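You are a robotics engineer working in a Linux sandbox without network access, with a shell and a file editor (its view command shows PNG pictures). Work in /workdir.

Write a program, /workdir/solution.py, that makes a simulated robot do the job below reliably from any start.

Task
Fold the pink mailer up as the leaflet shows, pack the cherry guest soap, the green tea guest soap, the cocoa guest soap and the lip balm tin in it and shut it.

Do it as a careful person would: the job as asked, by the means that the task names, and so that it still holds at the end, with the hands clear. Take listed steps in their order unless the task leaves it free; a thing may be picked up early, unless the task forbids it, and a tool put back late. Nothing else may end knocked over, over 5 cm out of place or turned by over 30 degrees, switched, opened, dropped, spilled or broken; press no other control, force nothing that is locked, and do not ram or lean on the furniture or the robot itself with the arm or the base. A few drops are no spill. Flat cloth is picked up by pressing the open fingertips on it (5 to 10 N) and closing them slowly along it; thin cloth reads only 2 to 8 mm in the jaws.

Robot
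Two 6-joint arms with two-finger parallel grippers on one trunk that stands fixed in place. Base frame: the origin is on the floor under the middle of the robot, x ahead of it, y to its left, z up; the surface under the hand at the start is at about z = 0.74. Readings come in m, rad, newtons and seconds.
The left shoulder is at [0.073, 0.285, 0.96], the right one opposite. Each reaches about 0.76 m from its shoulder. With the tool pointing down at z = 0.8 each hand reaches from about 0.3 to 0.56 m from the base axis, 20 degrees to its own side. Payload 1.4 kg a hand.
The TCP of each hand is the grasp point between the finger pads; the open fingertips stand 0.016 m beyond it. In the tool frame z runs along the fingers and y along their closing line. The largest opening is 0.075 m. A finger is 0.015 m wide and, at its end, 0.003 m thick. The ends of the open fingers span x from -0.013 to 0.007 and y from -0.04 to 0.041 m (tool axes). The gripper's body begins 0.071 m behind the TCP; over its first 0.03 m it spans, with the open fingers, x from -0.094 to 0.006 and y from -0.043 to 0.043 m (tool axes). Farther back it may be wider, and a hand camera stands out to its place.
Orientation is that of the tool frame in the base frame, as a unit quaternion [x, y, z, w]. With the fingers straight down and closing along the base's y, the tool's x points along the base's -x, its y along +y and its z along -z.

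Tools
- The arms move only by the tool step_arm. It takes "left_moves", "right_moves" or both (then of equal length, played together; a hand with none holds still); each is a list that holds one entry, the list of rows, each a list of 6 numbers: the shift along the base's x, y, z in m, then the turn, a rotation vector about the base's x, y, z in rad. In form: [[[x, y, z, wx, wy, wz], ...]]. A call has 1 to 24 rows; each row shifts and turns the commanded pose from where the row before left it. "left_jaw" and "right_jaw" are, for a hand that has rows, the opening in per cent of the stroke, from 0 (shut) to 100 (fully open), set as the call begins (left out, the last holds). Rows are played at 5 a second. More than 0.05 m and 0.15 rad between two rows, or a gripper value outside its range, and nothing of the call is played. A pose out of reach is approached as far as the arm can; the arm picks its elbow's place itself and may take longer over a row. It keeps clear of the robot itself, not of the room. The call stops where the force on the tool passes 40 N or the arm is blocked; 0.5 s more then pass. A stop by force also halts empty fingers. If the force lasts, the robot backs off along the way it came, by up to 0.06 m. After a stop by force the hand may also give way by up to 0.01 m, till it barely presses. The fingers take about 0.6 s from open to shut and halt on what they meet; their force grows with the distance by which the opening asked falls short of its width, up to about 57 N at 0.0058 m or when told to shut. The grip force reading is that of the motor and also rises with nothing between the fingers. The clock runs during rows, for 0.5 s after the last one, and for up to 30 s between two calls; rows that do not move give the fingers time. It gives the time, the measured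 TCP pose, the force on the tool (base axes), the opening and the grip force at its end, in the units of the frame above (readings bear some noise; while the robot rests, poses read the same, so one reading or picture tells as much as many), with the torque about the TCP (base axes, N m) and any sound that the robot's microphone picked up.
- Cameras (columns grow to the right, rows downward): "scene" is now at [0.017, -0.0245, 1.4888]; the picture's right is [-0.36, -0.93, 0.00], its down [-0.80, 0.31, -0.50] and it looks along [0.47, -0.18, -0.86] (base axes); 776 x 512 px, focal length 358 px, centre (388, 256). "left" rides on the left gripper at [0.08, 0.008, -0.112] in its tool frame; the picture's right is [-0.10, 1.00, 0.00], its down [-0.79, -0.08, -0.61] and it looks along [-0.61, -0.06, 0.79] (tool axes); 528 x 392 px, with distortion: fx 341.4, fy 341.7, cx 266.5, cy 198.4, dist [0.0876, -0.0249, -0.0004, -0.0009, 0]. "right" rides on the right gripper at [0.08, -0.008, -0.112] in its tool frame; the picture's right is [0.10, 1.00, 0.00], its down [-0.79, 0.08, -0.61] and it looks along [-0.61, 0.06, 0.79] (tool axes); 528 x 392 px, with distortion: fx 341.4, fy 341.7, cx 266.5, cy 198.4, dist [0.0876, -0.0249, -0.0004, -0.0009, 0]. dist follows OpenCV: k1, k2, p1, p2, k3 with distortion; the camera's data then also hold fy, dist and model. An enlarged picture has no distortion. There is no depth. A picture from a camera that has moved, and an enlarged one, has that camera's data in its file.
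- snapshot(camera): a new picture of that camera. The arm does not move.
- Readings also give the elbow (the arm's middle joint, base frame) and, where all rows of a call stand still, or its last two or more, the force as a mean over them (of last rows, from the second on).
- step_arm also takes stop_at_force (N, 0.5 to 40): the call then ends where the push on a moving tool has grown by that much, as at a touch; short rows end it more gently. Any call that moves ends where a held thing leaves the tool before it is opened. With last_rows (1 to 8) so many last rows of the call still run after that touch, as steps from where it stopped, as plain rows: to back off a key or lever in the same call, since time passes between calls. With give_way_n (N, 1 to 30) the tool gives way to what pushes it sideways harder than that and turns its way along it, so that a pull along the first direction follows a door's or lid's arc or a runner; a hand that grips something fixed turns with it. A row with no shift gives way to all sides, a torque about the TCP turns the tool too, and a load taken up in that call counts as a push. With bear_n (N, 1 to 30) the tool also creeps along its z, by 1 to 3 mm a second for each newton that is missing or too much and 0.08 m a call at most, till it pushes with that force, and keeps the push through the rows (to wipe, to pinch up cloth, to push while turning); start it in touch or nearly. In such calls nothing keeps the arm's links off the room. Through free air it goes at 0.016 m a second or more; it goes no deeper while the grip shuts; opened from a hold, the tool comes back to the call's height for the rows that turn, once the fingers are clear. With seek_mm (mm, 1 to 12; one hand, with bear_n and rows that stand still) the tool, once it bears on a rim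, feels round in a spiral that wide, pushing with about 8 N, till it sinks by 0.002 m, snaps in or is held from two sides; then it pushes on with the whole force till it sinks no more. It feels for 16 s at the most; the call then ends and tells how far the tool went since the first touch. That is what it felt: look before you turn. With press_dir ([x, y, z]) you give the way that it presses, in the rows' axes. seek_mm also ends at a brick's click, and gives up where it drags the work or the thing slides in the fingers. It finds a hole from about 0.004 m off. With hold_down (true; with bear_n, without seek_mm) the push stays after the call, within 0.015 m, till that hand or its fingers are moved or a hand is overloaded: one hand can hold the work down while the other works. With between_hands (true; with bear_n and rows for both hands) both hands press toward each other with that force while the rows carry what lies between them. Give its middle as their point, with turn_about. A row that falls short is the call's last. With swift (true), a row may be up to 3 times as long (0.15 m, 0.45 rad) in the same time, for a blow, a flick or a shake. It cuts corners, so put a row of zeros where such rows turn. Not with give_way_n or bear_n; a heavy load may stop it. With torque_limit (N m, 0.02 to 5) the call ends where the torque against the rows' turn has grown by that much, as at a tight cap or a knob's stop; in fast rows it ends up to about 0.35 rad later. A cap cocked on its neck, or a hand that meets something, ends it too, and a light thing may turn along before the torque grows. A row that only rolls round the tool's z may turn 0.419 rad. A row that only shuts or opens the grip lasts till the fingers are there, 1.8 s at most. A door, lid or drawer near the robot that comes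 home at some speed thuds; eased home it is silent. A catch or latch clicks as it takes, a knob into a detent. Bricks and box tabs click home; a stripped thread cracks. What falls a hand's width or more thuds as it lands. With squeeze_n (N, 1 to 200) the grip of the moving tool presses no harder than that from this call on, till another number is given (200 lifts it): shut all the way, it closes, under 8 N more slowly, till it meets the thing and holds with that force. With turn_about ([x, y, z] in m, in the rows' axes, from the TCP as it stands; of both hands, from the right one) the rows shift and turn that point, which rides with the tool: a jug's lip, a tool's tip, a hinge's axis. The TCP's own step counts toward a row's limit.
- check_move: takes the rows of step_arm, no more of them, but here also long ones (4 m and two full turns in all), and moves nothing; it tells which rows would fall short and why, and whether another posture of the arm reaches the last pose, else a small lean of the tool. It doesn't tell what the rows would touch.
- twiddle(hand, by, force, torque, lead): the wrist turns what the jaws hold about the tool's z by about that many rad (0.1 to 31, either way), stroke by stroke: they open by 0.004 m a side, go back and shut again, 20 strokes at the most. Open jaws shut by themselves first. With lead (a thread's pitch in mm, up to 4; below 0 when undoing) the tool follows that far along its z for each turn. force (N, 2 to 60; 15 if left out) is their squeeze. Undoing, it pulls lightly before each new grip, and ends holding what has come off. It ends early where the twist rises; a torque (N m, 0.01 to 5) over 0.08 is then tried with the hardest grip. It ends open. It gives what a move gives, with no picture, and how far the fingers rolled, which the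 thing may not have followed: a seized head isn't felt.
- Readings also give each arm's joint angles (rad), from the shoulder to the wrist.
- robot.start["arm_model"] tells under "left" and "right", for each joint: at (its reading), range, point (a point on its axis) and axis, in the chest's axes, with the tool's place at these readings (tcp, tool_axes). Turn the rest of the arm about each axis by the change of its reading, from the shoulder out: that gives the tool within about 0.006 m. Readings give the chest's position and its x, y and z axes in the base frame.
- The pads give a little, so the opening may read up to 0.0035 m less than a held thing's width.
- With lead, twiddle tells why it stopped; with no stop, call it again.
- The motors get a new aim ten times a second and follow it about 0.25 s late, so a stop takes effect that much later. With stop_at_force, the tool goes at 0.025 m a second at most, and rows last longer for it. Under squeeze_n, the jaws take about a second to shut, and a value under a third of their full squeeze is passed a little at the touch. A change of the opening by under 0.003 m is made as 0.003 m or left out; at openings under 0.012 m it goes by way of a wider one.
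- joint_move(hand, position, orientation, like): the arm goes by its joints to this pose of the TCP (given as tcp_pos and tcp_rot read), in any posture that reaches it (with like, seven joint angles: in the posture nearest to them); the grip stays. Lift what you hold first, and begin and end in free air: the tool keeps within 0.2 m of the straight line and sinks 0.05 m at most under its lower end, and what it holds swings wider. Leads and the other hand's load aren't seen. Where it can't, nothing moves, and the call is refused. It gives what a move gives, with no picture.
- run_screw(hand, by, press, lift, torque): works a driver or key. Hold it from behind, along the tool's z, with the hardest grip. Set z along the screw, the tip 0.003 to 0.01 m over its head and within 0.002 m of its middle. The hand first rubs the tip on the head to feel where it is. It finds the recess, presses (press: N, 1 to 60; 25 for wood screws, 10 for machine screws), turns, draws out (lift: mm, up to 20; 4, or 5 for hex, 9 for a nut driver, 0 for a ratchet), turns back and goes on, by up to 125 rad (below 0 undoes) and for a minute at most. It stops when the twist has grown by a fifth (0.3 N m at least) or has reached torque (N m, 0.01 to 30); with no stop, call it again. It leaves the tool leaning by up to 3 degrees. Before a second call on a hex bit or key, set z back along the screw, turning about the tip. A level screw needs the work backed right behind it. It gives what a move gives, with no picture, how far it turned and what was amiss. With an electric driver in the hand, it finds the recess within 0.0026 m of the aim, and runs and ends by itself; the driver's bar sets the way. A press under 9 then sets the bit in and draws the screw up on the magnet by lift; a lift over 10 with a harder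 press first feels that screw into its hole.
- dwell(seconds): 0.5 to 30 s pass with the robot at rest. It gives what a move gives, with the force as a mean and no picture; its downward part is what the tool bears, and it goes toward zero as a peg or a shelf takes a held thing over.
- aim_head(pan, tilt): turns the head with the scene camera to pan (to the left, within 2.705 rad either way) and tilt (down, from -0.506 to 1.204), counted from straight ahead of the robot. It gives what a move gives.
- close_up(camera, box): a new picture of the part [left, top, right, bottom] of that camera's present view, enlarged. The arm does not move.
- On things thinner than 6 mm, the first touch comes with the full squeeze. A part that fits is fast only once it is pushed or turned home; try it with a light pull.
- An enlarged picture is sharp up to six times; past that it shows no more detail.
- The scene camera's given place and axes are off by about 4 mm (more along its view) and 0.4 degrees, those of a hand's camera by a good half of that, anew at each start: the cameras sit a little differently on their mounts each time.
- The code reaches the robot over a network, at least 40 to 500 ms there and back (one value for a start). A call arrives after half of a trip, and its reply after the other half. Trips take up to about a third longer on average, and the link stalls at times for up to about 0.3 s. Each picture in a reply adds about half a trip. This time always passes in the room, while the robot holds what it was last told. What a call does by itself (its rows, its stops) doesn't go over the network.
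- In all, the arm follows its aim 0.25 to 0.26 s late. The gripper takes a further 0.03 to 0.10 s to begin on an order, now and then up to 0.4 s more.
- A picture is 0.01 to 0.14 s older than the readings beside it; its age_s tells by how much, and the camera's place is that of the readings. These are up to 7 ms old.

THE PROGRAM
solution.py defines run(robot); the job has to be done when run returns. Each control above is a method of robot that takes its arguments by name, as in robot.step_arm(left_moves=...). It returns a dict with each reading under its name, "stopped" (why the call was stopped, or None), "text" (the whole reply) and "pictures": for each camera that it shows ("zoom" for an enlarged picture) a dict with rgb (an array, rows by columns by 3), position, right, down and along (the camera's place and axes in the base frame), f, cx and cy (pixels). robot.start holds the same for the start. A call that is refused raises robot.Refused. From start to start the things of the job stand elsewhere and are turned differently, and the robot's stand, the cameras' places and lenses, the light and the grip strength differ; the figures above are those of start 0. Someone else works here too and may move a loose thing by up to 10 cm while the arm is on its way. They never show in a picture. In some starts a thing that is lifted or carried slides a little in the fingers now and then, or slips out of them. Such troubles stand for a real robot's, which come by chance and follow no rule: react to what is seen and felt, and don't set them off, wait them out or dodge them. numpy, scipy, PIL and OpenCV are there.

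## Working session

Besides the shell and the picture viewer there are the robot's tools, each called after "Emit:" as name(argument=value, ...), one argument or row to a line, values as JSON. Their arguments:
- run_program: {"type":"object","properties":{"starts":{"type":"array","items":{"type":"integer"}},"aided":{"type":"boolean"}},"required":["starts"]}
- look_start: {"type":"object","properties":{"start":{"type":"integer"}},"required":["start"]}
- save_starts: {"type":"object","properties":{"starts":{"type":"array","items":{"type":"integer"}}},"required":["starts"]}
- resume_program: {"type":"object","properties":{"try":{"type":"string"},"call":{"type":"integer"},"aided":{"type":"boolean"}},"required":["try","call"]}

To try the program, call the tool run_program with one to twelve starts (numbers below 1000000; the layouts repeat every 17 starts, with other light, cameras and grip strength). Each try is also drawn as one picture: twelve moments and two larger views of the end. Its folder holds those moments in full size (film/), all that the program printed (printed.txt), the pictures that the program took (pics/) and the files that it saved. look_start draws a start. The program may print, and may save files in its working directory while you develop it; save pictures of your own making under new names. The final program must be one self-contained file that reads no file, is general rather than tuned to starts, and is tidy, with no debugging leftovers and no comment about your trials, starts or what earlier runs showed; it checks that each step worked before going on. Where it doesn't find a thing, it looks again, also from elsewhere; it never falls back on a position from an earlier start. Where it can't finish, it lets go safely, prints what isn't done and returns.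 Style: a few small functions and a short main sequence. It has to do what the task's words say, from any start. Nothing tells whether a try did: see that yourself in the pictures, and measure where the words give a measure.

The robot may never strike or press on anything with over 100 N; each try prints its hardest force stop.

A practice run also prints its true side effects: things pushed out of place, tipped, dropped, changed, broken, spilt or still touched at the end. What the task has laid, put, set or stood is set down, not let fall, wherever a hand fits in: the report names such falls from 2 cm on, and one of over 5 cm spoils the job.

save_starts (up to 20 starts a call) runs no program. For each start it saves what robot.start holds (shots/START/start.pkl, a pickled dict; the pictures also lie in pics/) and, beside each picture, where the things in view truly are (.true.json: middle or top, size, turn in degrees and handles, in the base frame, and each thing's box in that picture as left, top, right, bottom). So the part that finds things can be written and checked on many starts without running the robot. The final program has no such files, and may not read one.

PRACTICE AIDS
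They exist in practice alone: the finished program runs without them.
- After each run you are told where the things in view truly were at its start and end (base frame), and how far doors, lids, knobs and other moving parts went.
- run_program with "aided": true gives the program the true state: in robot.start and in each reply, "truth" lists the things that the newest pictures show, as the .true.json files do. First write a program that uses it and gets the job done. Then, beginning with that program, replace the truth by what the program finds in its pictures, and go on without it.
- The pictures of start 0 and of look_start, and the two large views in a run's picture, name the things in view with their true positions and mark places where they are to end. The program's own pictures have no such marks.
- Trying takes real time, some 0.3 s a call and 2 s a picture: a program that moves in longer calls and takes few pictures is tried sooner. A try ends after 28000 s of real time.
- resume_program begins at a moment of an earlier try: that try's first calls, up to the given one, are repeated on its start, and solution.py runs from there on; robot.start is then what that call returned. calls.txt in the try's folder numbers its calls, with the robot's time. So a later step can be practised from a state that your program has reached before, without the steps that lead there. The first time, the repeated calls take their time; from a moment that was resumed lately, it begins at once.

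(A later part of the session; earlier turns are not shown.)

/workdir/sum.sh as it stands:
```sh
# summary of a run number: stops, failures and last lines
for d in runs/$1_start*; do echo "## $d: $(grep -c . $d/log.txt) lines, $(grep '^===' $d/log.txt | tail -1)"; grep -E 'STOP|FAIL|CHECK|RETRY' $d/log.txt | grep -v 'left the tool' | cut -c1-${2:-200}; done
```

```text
truly, at the end (base frame, m): pink mailer middle [0.411, -0.032, 0.741], turned -98.0 degrees; cherry guest soap middle [0.442, 0.011, 0.752], turned 173.0 degrees; pink mailer inside top [0.415, -0.032, 0.743], turned -98.0 degrees; green tea guest soap middle [0.393, -0.018, 0.752], turned 172.0 degrees; sample board middle [0.371, -0.35, 0.744], turned -90.0 degrees; order board middle [0.378, 0.275, 0.744], turned -89.0 degrees; pink mailer right wall top middle [0.398, -0.131, 0.805], turned to 89.6 degrees (shut 90.0, open 0.0); pink mailer right outer wall middle [0.398, -0.134, 0.773], turned to 89.6 degrees (shut 90.0, open 0.0); pink mailer right inner wall middle [0.399, -0.127, 0.774], turned to 89.7 degrees (shut 90.0, open 0.0); pink mailer right lid wing middle [0.399, -0.123, 0.779], turned to 89.1 degrees (shut 90.0, open 0.0); pink mailer right back ear middle [0.433, -0.135, 0.771], turned to 89.6 degrees (shut 90.0, open 0.0); pink mailer left wall top middle [0.424, 0.068, 0.805], turned to 89.7 degrees (shut 90.0, open 0.0); pink mailer left front ear middle [0.389, 0.072, 0.772], turned to 89.6 degrees (shut 90.0, open 0.0); pink mailer left outer wall middle [0.425, 0.071, 0.773], turned to 89.6 degrees (shut 90.0, open 0.0); pink mailer left inner wall middle [0.424, 0.064, 0.774], turned to 89.7 degrees (shut 90.0, open 0.0); pink mailer left lid wing middle [0.423, 0.06, 0.779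], turned to 89.1 degrees (shut 90.0, open 0.0)
truly, parts that move: pink mailer left front ear turns from 90 (shut) to 0 (open) degrees: -0 at the start, -0 to 156.4 on the way, 89.6 at the end; pink mailer right wall top turns from 90 (shut) to 0 (open) degrees: 0 at the start, 0 to 98 on the way, 89.6 at the end; pink mailer right outer wall turns from 90 (shut) to 0 (open) degrees: 0 at the start, 0 to 90.4 on the way, 89.6 at the end; pink mailer right front ear turns from 90 (shut) to 0 (open) degrees: -0 at the start, -0 to 157.2 on the way, 89.6 at the end; pink mailer right inner wall turns from 90 (shut) to 0 (open) degrees: 0 at the start, 0 to 108 on the way, 89.7 at the end; pink mailer front wall turns from 90 (shut) to 0 (open) degrees: 0 at the start, 0 to 89.4 on the way, 89.2 at the end; pink mailer left outer wall turns from 90 (shut) to 0 (open) degrees: 0 at the start, 0 to 90.4 on the way, 89.6 at the end; pink mailer left wall top turns from 90 (shut) to 0 (open) degrees: 0 at the start, 0 to 91.2 on the way, 89.7 at the end

start 32: the program ran to its end; ended at 793 s after 451 calls; force stops 0; side effects: none; picture: runs/162_start32/film.png
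truly, at the start (base frame, m): pink mailer middle [0.446, -0.094, 0.741], turned -62.0 degrees; cherry guest soap middle [0.39, 0.283, 0.757], turned -99.0 degrees; pink mailer inside top [0.45, -0.092, 0.743], turned -62.0 degrees; green tea guest soap middle [0.488, 0.267, 0.757], turned -99.0 degrees; cocoa guest soap middle [0.371, -0.4, 0.757], turned -90.0 degrees; lip balm tin middle [0.471, -0.4, 0.757], turned -90.0 degrees; pink mailer front wall middle [0.362, -0.139, 0.741], turned to 0.0 degrees (shut 90.0, open 0.0); pink mailer right front ear middle [0.424, -0.252, 0.741], turned to -0.0 degrees (shut 90.0, open 0.0); pink mailer left inner wall middle [0.35, 0.086, 0.741], turned to 0.0 degrees (shut 90.0, open 0.0); pink mailer left front ear middle [0.302, -0.025, 0.741], turned to -0.0 degrees (shut 90.0, open 0.0); pink mailer left wall top middle [0.366, 0.056, 0.741], turned to 0.0 degrees (shut 90.0, open 0.0); pink mailer right outer wall middle [0.51, -0.213, 0.741], turned to 0.0 degrees (shut 90.0, open 0.0); pink mailer left outer wall middle [0.382, 0.025, 0.741], turned to 0.0 degrees (shut 90.0, open 0.0); pink mailer right wall top middle [0.527, -0.244, 0.741], turned to 0.0 degrees (shut 90.0, open 0.0); pink mailer right inner wall middle [0.543, -0.274, 0.741], turned to 0.0 degrees (shut 90.0, open 0.0); sample board middle [0.421, -0.4, 0.744], turned -90.0 degrees
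truly, at the end (base frame, m): pink mailer middle [0.383, -0.061, 0.741], turned -102.0 degrees; cherry guest soap middle [0.426, -0.018, 0.752], turned 174.0 degrees; pink mailer inside top [0.387, -0.062, 0.743], turned -102.0 degrees; green tea guest soap middle [0.365, -0.048, 0.752], turned 166.0 degrees; sample board middle [0.421, -0.4, 0.744], turned -90.0 degrees; pink mailer right wall top middle [0.363, -0.159, 0.804], turned to 90.6 degrees (shut 90.0, open 0.0); order board middle [0.439, 0.275, 0.744], turned -99.0 degrees; pink mailer right outer wall middle [0.363, -0.162, 0.773], turned to 89.6 degrees (shut 90.0, open 0.0); pink mailer right front ear middle [0.328, -0.152, 0.772], turned to 89.6 degrees (shut 90.0, open 0.0); pink mailer right lid wing middle [0.365, -0.152, 0.779], turned to 89.1 degrees (shut 90.0, open 0.0); pink mailer right inner wall middle [0.364, -0.155, 0.773], turned to 88.8 degrees (shut 90.0, open 0.0); pink mailer lid middle [0.384, -0.061, 0.802], turned to 90.9 degrees (shut 90.0, open 0.0); pink mailer front wall middle [0.32, -0.048, 0.773], turned to 89.2 degrees (shut 90.0, open 0.0); pink mailer tuck flap middle [0.323, -0.049, 0.772], turned to 88.7 degrees (shut 90.0, open 0.0); pink mailer left front ear middle [0.369, 0.044, 0.772], turned to 89.6 degrees (shut 90.0, open 0.0); pink mailer left wall top middle [0.404, 0.037, 0.804], turned to 90.8 degrees (shut 90.0, open 0.0)
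truly, parts that move: pink mailer front wall turns from 90 (shut) to 0 (open) degrees: 0 at the start, 0 to 91.5 on the way, 89.2 at the end; pink mailer right front ear turns from 90 (shut) to 0 (open) degrees: -0 at the start, -0 to 160.2 on the way, 89.6 at the end; pink mailer left inner wall turns from 90 (shut) to 0 (open) degrees: 0 at the start, -1.5 to 105.8 on the way, 88.6 at the end; pink mailer left front ear turns from 90 (shut) to 0 (open) degrees: -0 at the start, -0 to 152.4 on the way, 89.6 at the end; pink mailer left wall top turns from 90 (shut) to 0 (open) degrees: 0 at the start, -1.5 to 98.4 on the way, 90.8 at the end; pink mailer right outer wall turns from 90 (shut) to 0 (open) degrees: 0 at the start, 0 to 90.4 on the way, 89.6 at the end; pink mailer left outer wall turns from 90 (shut) to 0 (open) degrees: 0 at the start, 0 to 90.4 on the way, 89.6 at the end; pink mailer right wall top turns from 90 (shut) to 0 (open) degrees: 0 at the start, 0 to 98.2 on the way, 90.6 at the end

start 19: the program ran to its end; ended at 759 s after 496 calls; force stops 0; side effects: none; picture: runs/162_start19/film.png
truly, at the start (base frame, m): pink mailer middle [0.305, -0.045, 0.741], turned -108.0 degrees; cherry guest soap middle [0.33, 0.339, 0.757], turned -121.0 degrees; pink mailer inside top [0.308, -0.046, 0.743], turned -108.0 degrees; green tea guest soap middle [0.415, 0.287, 0.757], turned -121.0 degrees; cocoa guest soap middle [0.363, -0.349, 0.757], turned 130.0 degrees; lip balm tin middle [0.287, -0.413, 0.757], turned 130.0 degrees; pink mailer left front ear middle [0.254, 0.107, 0.741], turned to -0.0 degrees (shut 90.0, open 0.0); pink mailer left outer wall middle [0.345, 0.084, 0.741], turned to 0.0 degrees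 (shut 90.0, open 0.0); pink mailer front wall middle [0.214, -0.016, 0.741], turned to 0.0 degrees (shut 90.0, open 0.0); pink mailer left wall top middle [0.356, 0.117, 0.741], turned to 0.0 degrees (shut 90.0, open 0.0); pink mailer right outer wall middle [0.264, -0.173, 0.741], turned to 0.0 degrees (shut 90.0, open 0.0); pink mailer left inner wall middle [0.366, 0.15, 0.741], turned to 0.0 degrees (shut 90.0, open 0.0); pink mailer right wall top middle [0.253, -0.206, 0.741], turned to 0.0 degrees (shut 90.0, open 0.0); pink mailer right back ear middle [0.355, -0.196, 0.741], turned to 0.0 degrees (shut 90.0, open 0.0); pink mailer right inner wall middle [0.243, -0.239, 0.741], turned to 0.0 degrees (shut 90.0, open 0.0); pink mailer left back ear middle [0.433, 0.049, 0.741], turned to 0.0 degrees (shut 90.0, open 0.0)
truly, at the end (base frame, m): pink mailer middle [0.378, -0.06, 0.741], turned -102.0 degrees; cherry guest soap middle [0.413, -0.015, 0.752], turned 166.0 degrees; pink mailer inside top [0.382, -0.061, 0.743], turned -102.0 degrees; green tea guest soap middle [0.361, -0.048, 0.752], turned 169.0 degrees; sample board middle [0.325, -0.381, 0.744], turned 130.0 degrees; order board middle [0.372, 0.313, 0.744], turned -121.0 degrees; pink mailer right wall top middle [0.358, -0.158, 0.804], turned to 93.8 degrees (shut 90.0, open 0.0); pink mailer right outer wall middle [0.357, -0.161, 0.773], turned to 89.6 degrees (shut 90.0, open 0.0); pink mailer right lid wing middle [0.359, -0.15, 0.779], turned to 89.0 degrees (shut 90.0, open 0.0); pink mailer right inner wall middle [0.359, -0.154, 0.773], turned to 85.5 degrees (shut 90.0, open 0.0); pink mailer right back ear middle [0.392, -0.165, 0.771], turned to 89.6 degrees (shut 90.0, open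 0.0); pink mailer lid middle [0.378, -0.06, 0.802], turned to 90.9 degrees (shut 90.0, open 0.0); pink mailer left wall top middle [0.398, 0.038, 0.805], turned to 88.1 degrees (shut 90.0, open 0.0); pink mailer left front ear middle [0.363, 0.045, 0.772], turned to 89.6 degrees (shut 90.0, open 0.0); pink mailer front wall middle [0.315, -0.047, 0.773], turned to 89.2 degrees (shut 90.0, open 0.0); pink mailer tuck flap middle [0.318, -0.048, 0.772], turned to 88.7 degrees (shut 90.0, open 0.0)
truly, parts that move: pink mailer left front ear turns from 90 (shut) to 0 (open) degrees: -0 at the start, -0 to 157.8 on the way, 89.6 at the end; pink mailer left outer wall turns from 90 (shut) to 0 (open) degrees: 0 at the start, 0 to 90.4 on the way, 89.6 at the end; pink mailer front wall turns from 90 (shut) to 0 (open) degrees: 0 at the start, 0 to 89.5 on the way, 89.2 at the end; pink mailer left wall top turns from 90 (shut) to 0 (open) degrees: 0 at the start, 0 to 98.2 on the way, 88.1 at the end; pink mailer right outer wall turns from 90 (shut) to 0 (open) degrees: 0 at the start, 0 to 90.4 on the way, 89.6 at the end; pink mailer left inner wall turns from 90 (shut) to 0 (open) degrees: 0 at the start, 0 to 106.4 on the way, 91.2 at the end; pink mailer right wall top turns from 90 (shut) to 0 (open) degrees: 0 at the start, 0 to 98.4 on the way, 93.8 at the end; pink mailer right back ear turns from 90 (shut) to 0 (open) degrees: 0 at the start, -6.8 to 157.9 on the way, 89.6 at the end

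start 24: the program ran to its end; ended at 821 s after 469 calls; force stops 0; side effects: none; picture: runs/162_start24/film.png
truly, at the start (base frame, m): pink mailer middle [0.3, -0.036, 0.741], turned -110.0 degrees; cherry guest soap middle [0.339, 0.345, 0.757], turned -121.0 degrees; pink mailer inside top [0.304, -0.038, 0.743], turned -110.0 degrees; green tea guest soap middle [0.425, 0.295, 0.757], turned -121.0 degrees; cocoa guest soap middle [0.401, -0.391, 0.757], turned 77.0 degrees; lip balm tin middle [0.303, -0.369, 0.757], turned 77.0 degrees; pink mailer left front ear middle [0.255, 0.117, 0.741], turned to -0.0 degrees (shut 90.0, open 0.0); pink mailer left outer wall middle [0.346, 0.091, 0.741], turned to 0.0 degrees (shut 90.0, open 0.0); pink mailer left wall top middle [0.358, 0.124, 0.741], turned to 0.0 degrees (shut 90.0, open 0.0); pink mailer right outer wall middle [0.255, -0.163, 0.741], turned to 0.0 degrees (shut 90.0, open 0.0); pink mailer front wall middle [0.211, -0.004, 0.741], turned to 0.0 degrees (shut 90.0, open 0.0); pink mailer right wall top middle [0.243, -0.196, 0.741], turned to 0.0 degrees (shut 90.0, open 0.0); pink mailer right inner wall middle [0.231, -0.228, 0.741], turned to 0.0 degrees (shut 90.0, open 0.0); pink mailer right back ear middle [0.345, -0.189, 0.741], turned to 0.0 degrees (shut 90.0, open 0.0); pink mailer left inner wall middle [0.369, 0.156, 0.741], turned to 0.0 degrees (shut 90.0, open 0.0); pink mailer right front ear middle [0.168, -0.125, 0.741], turned to -0.0 degrees (shut 90.0, open 0.0)
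truly, at the end (base frame, m): pink mailer middle [0.399, -0.057, 0.741], turned -98.0 degrees; cherry guest soap middle [0.432, -0.007, 0.752], turned 168.0 degrees; pink mailer inside top [0.403, -0.057, 0.743], turned -98.0 degrees; green tea guest soap middle [0.382, -0.043, 0.752], turned 171.0 degrees; sample board middle [0.352, -0.38, 0.744], turned 77.0 degrees; order board middle [0.382, 0.32, 0.744], turned -121.0 degrees; pink mailer right wall top middle [0.385, -0.156, 0.804], turned to 91.0 degrees (shut 90.0, open 0.0); pink mailer right outer wall middle [0.384, -0.159, 0.773], turned to 89.6 degrees (shut 90.0, open 0.0); pink mailer right lid wing middle [0.386, -0.148, 0.779], turned to 89.0 degrees (shut 90.0, open 0.0); pink mailer right inner wall middle [0.385, -0.152, 0.773], turned to 88.4 degrees (shut 90.0, open 0.0); pink mailer right back ear middle [0.419, -0.161, 0.771], turned to 89.6 degrees (shut 90.0, open 0.0); pink mailer lid middle [0.399, -0.057, 0.802], turned to 90.9 degrees (shut 90.0, open 0.0); pink mailer front wall middle [0.335, -0.048, 0.773], turned to 89.2 degrees (shut 90.0, open 0.0); pink mailer tuck flap middle [0.338, -0.048, 0.772], turned to 88.7 degrees (shut 90.0, open 0.0); pink mailer left wall top middle [0.413, 0.042, 0.805], turned to 89.8 degrees (shut 90.0, open 0.0); pink mailer left front ear middle [0.378, 0.047, 0.772], turned to 89.6 degrees (shut 90.0, open 0.0)
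truly, parts that move: pink mailer left front ear turns from 90 (shut) to 0 (open) degrees: -0 at the start, -0 to 152.3 on the way, 89.6 at the end; pink mailer left outer wall turns from 90 (shut) to 0 (open) degrees: 0 at the start, 0 to 90.4 on the way, 89.6 at the end; pink mailer left wall top turns from 90 (shut) to 0 (open) degrees: 0 at the start, 0 to 95.4 on the way, 89.8 at the end; pink mailer right outer wall turns from 90 (shut) to 0 (open) degrees: 0 at the start, 0 to 90.4 on the way, 89.6 at the end; pink mailer front wall turns from 90 (shut) to 0 (open) degrees: 0 at the start, 0 to 89.5 on the way, 89.2 at the end; pink mailer right wall top turns from 90 (shut) to 0 (open) degrees: 0 at the start, -0.3 to 98.1 on the way, 91 at the end; pink mailer right inner wall turns from 90 (shut) to 0 (open) degrees: 0 at the start, -0.2 to 107.8 on the way, 88.4 at the end; pink mailer right back ear turns from 90 (shut) to 0 (open) degrees: 0 at the start, -5.7 to 156.8 on the way, 89.6 at the end
```

```bash
cd /workdir; cp -r src src_162; bash sum.sh 162 170 | grep -v "^## .*END" | cut -c1-210 | head -50; grep -c RENEW runs/162_start*/log.txt | tr '\n' ' '; grep NOTE runs/162_start*/log.txt | cut -c1-250 | head
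```

```text
   STOPPED l q[55 37 127 -34 -3 -68] aim[55 40 129 -22 -6 -66] ["left joints allow a turn about the tool's z of", 'stopped in row 2 (left hand)']
92 hold_box/press_down l[-75 42 30]P[0 0 0]w2.1/57 F=41 M[422 -161 -27 3] STOP stopped in row 2 (left hand): the arm was blocked; the commanded pose is now the measured o
## runs/162_start21: 32 lines, === 218 FAILED t=305 real=371
RETRY Trouble: the mailer does not lie where it lay. attempt find_things survey require
RETRY Trouble: the mailer does not lie where it lay. attempt find_things survey require
RETRY Trouble: the mailer does not lie where it lay. attempt find_things survey require
RETRY Trouble: the mailer does not lie where it lay. attempt find_things survey require
FAILED RuntimeError('too many troubles') = survey(rig)
=== 218 FAILED t=305 real=371
   STOPPED l q[49 45 104 -14 37 39] aim[48 52 109 -0 33 38] ["left joints allow a turn about the tool's z of", 'stopped in row 18 (left hand)']
214 lock/press l[48 97 24]P[0 0 0]w15.2/0 lt=91 li=89 STOP stopped in row 18 (left hand): the arm was blocked; the commanded pose is now the measured one
RETRY Trouble: the cocoa soap has slipped out. attempt pack_goods pack require
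   STOPPED l q[42 40 116 -23 28 30] aim[42 47 121 -9 25 29] ["left joints allow a turn about the tool's z of", 'stopped in row 24 (left hand)']
272 lock/press l[46 99 23]P[0 0 0]w14.9/0 li=88 lt=91 M[416 -78 -5 0] STOP stopped in row 24 (left hand): the arm was blocked; the commanded pose is now the measured one 
## runs/162_start6: 431 lines, === 440 FAILED t=852 real=2100
   STOPPED l q[47 52 93 -14 32 24] aim[47 61 96 -0 28 26] ["left joints allow a turn about the tool's z of", 'stopped in row 13 (left hand)']
269 lock/press l[53 102 39]P[0 0 0]w9.2/24  STOP stopped in row 13 (left hand): the arm was blocked; the commanded pose is now the measured one
   STOPPED l q[47 52 92 -13 32 25] aim[47 59 96 -2 28 26] r q[11 33 143 -46 18 16] aim[12 36 145 -36 16 15] ["left joints allow a turn about the tool's z of", "right join
271 lock/press l[54 100 39]P[0 0 0]w9.2/23  M[441 -161 -10 0] STOP stopped in row 12 (left hand): the arm was blocked; the commanded pose is now the measured one
   STOPPED l q[47 52 92 -14 32 24] aim[47 58 95 -4 29 26] r q[11 33 143 -46 18 16] aim[12 36 145 -36 16 15] ["left joints allow a turn about the tool's z of", "right join
273 lock/press l[55 98 40]P[0 0 0]w8.8/23  M[442 -163 -10 1] STOP stopped in row 7 (left hand): the arm was blocked; the commanded pose is now the measured one
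   STOPPED l q[47 53 92 -15 33 24] aim[47 61 97 -1 28 26] ["left joints allow a turn about the tool's z of", 'stopped in row 21 (left hand)']
276 lock/press l[55 99 38]P[0 0 0]w9.2/24 rfe=88 STOP stopped in row 21 (left hand): the arm was blocked; the commanded pose is now the measured one
   STOPPED l q[47 53 92 -14 33 24] aim[47 61 96 -0 28 26] ["left joints allow a turn about the tool's z of", 'stopped in row 10 (left hand)']
279 lock/press l[56 98 38]P[0 0 0]w9.2/24 rbe=90 M[443 -165 -10 0] STOP stopped in row 10 (left hand): the arm was blocked; the commanded pose is now the measured one
   STOPPED l q[47 53 91 -14 33 24] aim[47 60 96 -2 28 26] r q[10 33 142 -46 19 16] aim[12 36 145 -36 16 15] ["left joints allow a turn about the tool's z of", "right join
281 lock/press l[57 97 39]P[0 0 0]w9.2/24  STOP stopped in row 13 (left hand): the arm was blocked; the commanded pose is now the measured one
   STOPPED l q[47 53 91 -14 32 24] aim[47 59 95 -4 29 26] r q[10 33 142 -46 19 16] aim[12 36 145 -36 16 15] ["left joints allow a turn about the tool's z of", "right join
283 lock/press l[58 95 40]P[0 0 0]w8.8/22 rfe=90 M[445 -168 -10 1] STOP stopped in row 8 (left hand): the arm was blocked; the commanded pose is now the measured one
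   STOPPED l q[47 53 91 -15 31 24] aim[47 58 94 -6 29 25] r q[10 33 142 -46 19 16] aim[12 36 145 -36 16 15] ["left joints allow a turn about the tool's z of", "right join
285 lock/press l[59 93 40]P[0 0 0]w8.8/22  M[445 -169 -10 1] STOP stopped in row 3 (left hand): the arm was blocked; the commanded pose is now the measured one
RETRY Trouble: stopped in row 3 (left hand): the arm was blocked; the commanded pose is now the measured one. attempt fold_box fold_side lock press go play play play play
   STOPPED l q[46 53 88 -7 26 27] aim[46 62 93 3 25 26] ["left joints allow a turn about the tool's z of", 'stopped in row 13 (left hand)']
317 lock/press l[47 102 26]P[0 0 0]w9.2/10 li=111 lt=69 STOP stopped in row 13 (left hand): the arm was blocked; the commanded pose is now the measured one
   STOPPED l q[46 54 88 -7 27 27] aim[46 61 92 1 26 26] r q[10 33 142 -46 18 16] aim[10 36 144 -36 16 15] ["left joints allow a turn about the tool's z of", "right joints
319 lock/press l[48 101 27]P[0 0 0]w9.2/11 li=109 lt=71 M[442 -165 -8 0] STOP stopped in row 10 (left hand): the arm was blocked; the commanded pose is now the measured o
   STOPPED l q[46 54 88 -8 27 26] aim[46 62 93 2 26 26] ["left joints allow a turn about the tool's z of", 'stopped in row 16 (left hand)']
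322 lock/press l[49 102 26]P[0 0 0]w9.2/11 li=99 lt=81 STOP stopped in row 16 (left hand): the arm was blocked; the commanded pose is now the measured one [click, click]
   STOPPED l q[46 54 88 -8 27 26] aim[46 61 93 0 26 26] r q[10 33 142 -46 18 15] aim[10 36 144 -36 16 15] ["left joints allow a turn about the tool's z of", "right joints
324 lock/press l[50 101 27]P[0 0 0]w9.2/12  STOP stopped in row 11 (left hand): the arm was blocked; the commanded pose is now the measured one
   STOPPED l q[46 54 88 -8 27 26] aim[46 62 93 2 26 26] ["left joints allow a turn about the tool's z of", 'stopped in row 15 (left hand)']
327 lock/press l[50 101 26]P[0 0 0]w9.2/11 li=98 lt=83 STOP stopped in row 15 (left hand): the arm was blocked; the commanded pose is now the measured one
   STOPPED l q[46 54 88 -8 27 26] aim[46 61 93 0 26 26] r q[10 34 142 -46 18 15] aim[10 36 144 -36 16 15] ["left joints allow a turn about the tool's z of", "right joints
329 lock/press l[51 100 27]P[0 0 0]w9.2/11  M[444 -167 -8 0] STOP stopped in row 11 (left hand): the arm was blocked; the commanded pose is now the measured one
   STOPPED l q[46 54 88 -8 27 26] aim[46 60 92 -1 27 26] r q[10 34 142 -47 18 15] aim[10 36 144 -36 16 15] ["left joints allow a turn about the tool's z of", "right joint
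331 lock/press l[53 100 28]P[0 0 0]w9.2/11  STOP stopped in row 7 (left hand): the arm was blocked; the commanded pose is now the measured one
   STOPPED l q[46 54 88 -10 27 26] aim[46 62 93 5 24 26] ["left joints allow a turn about the tool's z of", 'stopped in row 24 (left hand)']
334 lock/press l[52 98 26]P[0 0 0]w15.3/0 li=91 lt=88 STOP stopped in row 24 (left hand): the arm was blocked; the commanded pose is now the measured one
   STOPPED l q[46 55 87 -8 27 26] aim[46 61 93 3 24 26] r q[10 34 142 -46 18 16] aim[10 36 144 -36 16 15] ["left joints allow a turn about the tool's z of", "right joints
336 lock/press l[52 98 26]P[0 0 0]w15.3/1  STOP stopped in row 24 (left hand): the arm was blocked; the commanded pose is now the measured one
runs/162_start12/log.txt:1 runs/162_start16/log.txt:0 runs/162_start19/log.txt:2 runs/162_start204/log.txt:1 runs/162_start205/log.txt:1 runs/162_start21/log.txt:0 runs/162_start24/log.txt:0 runs/162_start25/log.txt:1 runs/162_start27/log.txt:1 runs/162_start28/log.txt:0 runs/162_start32/log.txt:2 runs/162_start6/log.txt:3 runs/162_start24/log.txt:   NOTE the left forearm leant on something, up to 6 N
```

```bash
cd /workdir; ls; wc -l src/*.py; cat src/f_sight.py
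```

```text
G.pkl
G2.pkl
__pycache__
build.sh
cal_1.pkl
cal_14.pkl
calfit.py
caltest.py
cs.pkl
dev.py
devmode.sh
e1.py
ed.py
exp.py
fitbody.py
fitcol.py
fitcol2.py
gd2.pkl
gd2.py
gdata.py
geo.py
last.sh
lay.py
lg.sh
mock.py
mocksum.sh
mont.py
off.py
offcal.py
old
p1.py
p2.py
p3.py
p4.py
p5.py
p6.py
p7.py
p8.py
pics
runs
shots
solution.py
src
src_141
src_142
src_146
src_162
start0
states.pkl
stiff.py
stiff2.py
stiff3.py
sum.sh
t.py
t1.py
t2.py
t3.py
t4.py
t5.out
t5.py
t6.py
t7.pkl
t7.py
t8.py
tab.py
tend.py
topview.py
tv.py
vis.py
  102 src/a_math.py
  134 src/b_arm.py
   60 src/c_card.py
  158 src/d_eye.py
  302 src/e_rig.py
  202 src/f_sight.py
  169 src/g_moves.py
  172 src/h_walls.py
  226 src/i_sides.py
  146 src/j_goods.py
  105 src/k_lid.py
  112 src/z_main.py
 1888 total


# Spread of an arm's errors: six joint offsets, the camera's mount, the shift and the tilt of the arm's foot.
ERRORS = np.array([0.02, 0.01, 0.015, 0.045, 0.045, 0.045, 2.5, 2.5, 2.5, 0.004, 0.004, 0.004, 9, 9, 6, 0.008, 0.008])


def look(rig, hand=None, around=None):
    """A new view: all that a hand's camera sees, or the scene camera's picture, or its part around these points."""
    camera = hand.name if hand else "scene"
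    first = rig.robot.start["pictures"][camera]
    size = np.array(first["rgb"].shape[1::-1])
    low, high = np.zeros(2), size
    if around is not None:
        points = apply(inv(rig.scene), around)
        pixels, rim = points[:, :2] / points[:, 2:] * first["f"] + [first["cx"], first["cy"]], 70 * first["f"] / points[:, 2].mean()
        low, high = np.clip(pixels.min(0) - rim, 0, size - 80), np.clip(pixels.max(0) + rim, 80, size)
    picture = rig.robot.close_up(camera=camera, box=[int(k) for k in (*low, *high)])["pictures"]["zoom"]
    if hand:
        hand.q = joints(camera, camera_pose(picture) @ inv(hand.mount))
    return View(picture, hand.camera() if hand else rig.scene, np.concatenate([h.body() for h in rig.hands.values()]))


def overview(rig):
    return look(rig, around=MAILER.edges(panels(rig.M, rig.angles))[0])


def viewpoints(hand, targets, distance):
    """Joint angles with plenty of room from which the hand's camera sees one of the targets above its fingers."""
    sight = ANY_WAY @ hand.mount[:3, :3] @ [0, -0.2, 0.98]
    ways, sight = ANY_WAY[sight[:, 2] < -0.6], sight[sight[:, 2] < -0.6]
    q = hand.solve(pose(np.array(targets)[:, None] - distance * sight - ways @ hand.mount[:3, 3], ways)).reshape(-1, 6)
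    q = q[((q > LOW + 0.25) & (q < HIGH - 0.25)).all(1)]
    return q[(hand.room(q, 75, {}, touching=False) > [0, 45, 90, 45, 50]).all(1) & (hand.balls(q, 75)[..., 0].max(1) < 560)]


def unlike(q, start, count):
    """So many of these joint angles, as unlike each other as can be, in a short order from start."""
    chosen = [start]
    for _ in range(min(count, len(q))):
        chosen.append(q[norm((q[:, None] - chosen) * [1, 1, 1, 1, 1.3, 0.7]).min(1).argmax()])
    order = [chosen.pop(0)]
    while chosen:
        order.append(chosen.pop(abs(np.array(chosen) - order[-1]).max(1).argmin()))
    return order[1:]


def view_from(hand, target, distance=360, avoid=()):
    """Takes the hand's camera to a near place from which the other arm does not hide the target, and looks."""
    q = viewpoints(hand, [target], distance)
    require(len(q), f"the {hand.name} hand finds no place to look from")
    line, others = hand.camera(q)[:, None, :3, 3] - target, hand.mate.body()
    along = np.clip(((others[:, :3] - target) * line).sum(-1) / distance ** 2, 0.25, 1)
    hidden = ramp((norm(target + along[..., None] * line - others[:, :3]) - others[:, 3]).min(1), 90, 0)
    cost = 3 * hidden + 0.4 * abs(q - hand.q).max(1) - line[:, 0, 2] / distance + sum(3 * ramp(norm(q - a), 1.5, 0) for a in avoid)
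    hand.travel(q[cost.argmin()])
    hand.idle = True
    return look(hand.rig, hand)


def place_camera(view, M, spread, sure):
    """Where a camera truly is as seen from the flat mailer at M, with the covariance; nothing if the view is poor."""
    near = M if sure else seek_mailer([view], M, {}, 50, 10)[0]
    x, covariance, count, share = fit(MAILER, [view], [view.pink], lambda x: panels(view.C @ inv(view.C @ nudge(x)) @ near, {}),
                                      np.repeat(spread, 3), (24, 16, 10, 6, 3, 2, 2)[2 * sure:])
    return (inv(near) @ view.C @ nudge(x), covariance) if count > 70 and share > 0.55 else ()


def fit_errors(rig, sights):
    """Sets the arms' errors and the mailer's place so that they explain where the hands' cameras were found."""
    hands = list(rig.hands.values())

    def misfit(x):
        M, errors, out = rig.M @ slide(*x[34:]), dict(zip(hands, x[:34].reshape(2, 17) * ERRORS)), [x[:34], x[34:] / 50]
        for hand, q, found, covariance in sights:
            weight = np.linalg.cholesky(np.linalg.inv(covariance + np.diag([0.7] * 3 + [0.0012] * 3) ** 2)).T
            out.append(weight @ gap(np.eye(4), inv(M @ found) @ hand.camera(q, errors[hand])))
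        return np.concatenate(out)

    x = np.r_[hands[0].errors / ERRORS, hands[1].errors / ERRORS, ZERO]
    result = least_squares(misfit, x, loss="soft_l1", f_scale=3, max_nfev=12, ftol=1e-3)
    rig.M = rig.M @ slide(*result.x[34:])
    hands[0].errors, hands[1].errors = result.x[:34].reshape(2, 17) * ERRORS
    return np.sqrt(np.mean(result.fun[37:] ** 2))


def calibrate(rig, hand, sights):
    """Shows the flat mailer to a hand's camera from many sides, and then the table beside it. Returns the pictures."""
    side, shots = SIDE[hand.name] * Y, []
    for targets, count in ((apply(rig.M, [ZERO, 80 * X, 70 * side]), 8), ([rig.M[:3, 3] + 60 * X + 300 * side], 2)):
        for q in unlike(viewpoints(hand, targets, 360), hand.q, count):
            hand.travel(q)
            view = look(rig, hand)
            shots.append((hand, hand.q, view.picture, view.balls))
            if found := place_camera(view, rig.M, (20, 0.07), False):
                sights.append((hand, hand.q, *found))
                fit_errors(rig, sights)
    hand.park()
    return shots


def survey(rig):
    """Finds the flat mailer, measures the errors of the arms and of the scene camera on it, and maps the table."""
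    hands, sights = list(rig.hands.values()), []
    views = [look(rig, hand) for hand in hands]
    for hand in hands:
        hand.errors = np.zeros(17)
        hand.park()
    rig.M = seek_mailer(views + [look(rig)], rig.M, {}, 250, 60)[0]
    before = overview(rig)
    shots = calibrate(rig, hands[0], sights) + calibrate(rig, hands[1], sights)
    after = overview(rig)
    for _ in range(2):
        sights = [(hand, q, *found) for hand, q, picture, balls in shots
                  if (found := place_camera(View(picture, hand.camera(q), balls), rig.M, (20, 0.07), True))]
        require(all(sum(s[0] is hand for s in sights) > 4 for hand in hands), "the mailer is not seen well")
        misfit = fit_errors(rig, sights)
    require(misfit < 2.5, "the views of the mailer do not agree")
    found = [place_camera(view, rig.M, (12, 0.012), False) for view in (before, after)]
    require(all(found) and norm(gap(inv(found[0][0]), inv(found[1][0]))[:2]) < 5, "the mailer does not lie where it lay")
    rig.scene = rig.M @ found[1][0]
    views = [View(picture, hand.camera(q), balls) for hand, q, picture, balls in shots] + [look(rig)]
    for view in views:
        rig.ground.add(view, rig.M)
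    rig.ground.settle()
    return views


def pink_area(views, M, angles):
    """How much more of pink than of other colours the mailer would cover in the pictures, in square mm."""
    return sum((v.cover(M, angles) * v.pinkness).sum() * (norm(v.C[:3, 3] - M[:3, 3]) / v.f) ** 2 for v in views)


def likely_angle(views, M, angles, name, doubt):
    """The angle of a crease near the expected one at which the mailer covers most pink."""
    return angles.get(name, 0) + doubt * max(np.linspace(-2, 2, 21), key=lambda k: pink_area(
        views, M, {**angles, name: angles.get(name, 0) + k * doubt}) - 80 * k * k)


def sharpest_angle(views, M, angles, name):
    """The angle in a crease's whole range at which most edges show; the present one unless another is clearly better."""
    def score(angle):
        state = {**angles, name: angle}
        found = [view.match(MAILER, view.pink, inv(view.C) @ panels(M, state), 2) for view in views]
        return sum(len(k) - 0.3 * seen for k, _, seen in found) + 0.01 * pink_area(views, M, state) + 8 * (angle == angles[name])

    return max([angles[name], *range(-10, 130 if name == "tuck" else 96, 4)], key=score)


def adjust(views, M, angles, loose):
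    """Fits the mailer's place and all its angles to the edges: how many points fit, their share, the place and the angles."""
    names = list(PANELS)[1:]
    first = np.array([angles.get(name, 0.0) for name in names])
    spread = [6 if name in loose else 2.5 if abs(angle) > 5 else 0.7 for name, angle in zip(names, first)]
    x, _, count, share = fit(MAILER, views, [view.pink for view in views],
                             lambda x: panels(M @ slide(*x[:3]), dict(zip(names, first + x[3:]))),
                             [8, 8, 3, *spread], (14, 9, 6, 4, 3, 3))
    return count, share, M @ slide(*x[:3]), dict(zip(names, first + x[3:]))


def track(rig, views, loose={}):
    """Brings the mailer's place and angles up to date; loose names creases that may be far off, and by how much."""
    tries = []
    for wide in (False, True):
        M, angles = seek_mailer(views, rig.M, rig.angles, 125, 30)[0] if wide else rig.M, dict(rig.angles)
        for name, doubt in loose.items():
            angles[name] = likely_angle(views, M, angles, name, doubt)
        *quality, M, angles = adjust(views, M, angles, loose)
        for name in [name for name, doubt in loose.items() if doubt >= 20]:
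            if (angle := sharpest_angle(views, M, angles, name)) != angles[name]:
                *quality, M, angles = adjust(views, M, {**angles, name: angle}, loose)
        tries.append((*quality, M, angles))
        if quality[1] > 0.6:
            break
    count, share, M, angles = max(tries, key=lambda t: t[0])
    found = share > 0.35 and count * share > 22
    if found:
        rig.M, rig.angles = M, angles
    return found


def inspect(hand, **loose):
    """Has a good look at the mailer with this free hand and the scene camera; again from elsewhere if need be."""
    rig, tried = hand.rig, []
    for _ in range(3):
        view = view_from(hand, apply(rig.M, [10, 30 * SIDE[hand.name], 40]), avoid=tried)
        if track(rig, [view, overview(rig)], {hand.own(name): doubt for name, doubt in loose.items()}):
            return
        tried.append(hand.q)
    raise Trouble("the mailer is not found")


def arrive(hand, k):
    """Takes the hand to a key in free air, and makes sure there that the mailer still stands where it stood."""
    rig = hand.rig
    for _ in range(3):
        hand.travel(hand.posture(k.T), k.jaw)
        before = rig.M
        if not track(rig, [look(rig, hand), overview(rig)]):
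            inspect(hand)
        elif norm(gap(before, rig.M) * [1, 1, 1, 150, 150, 150]) < 10:
            return
    raise Trouble("the mailer does not stay in its place")
```

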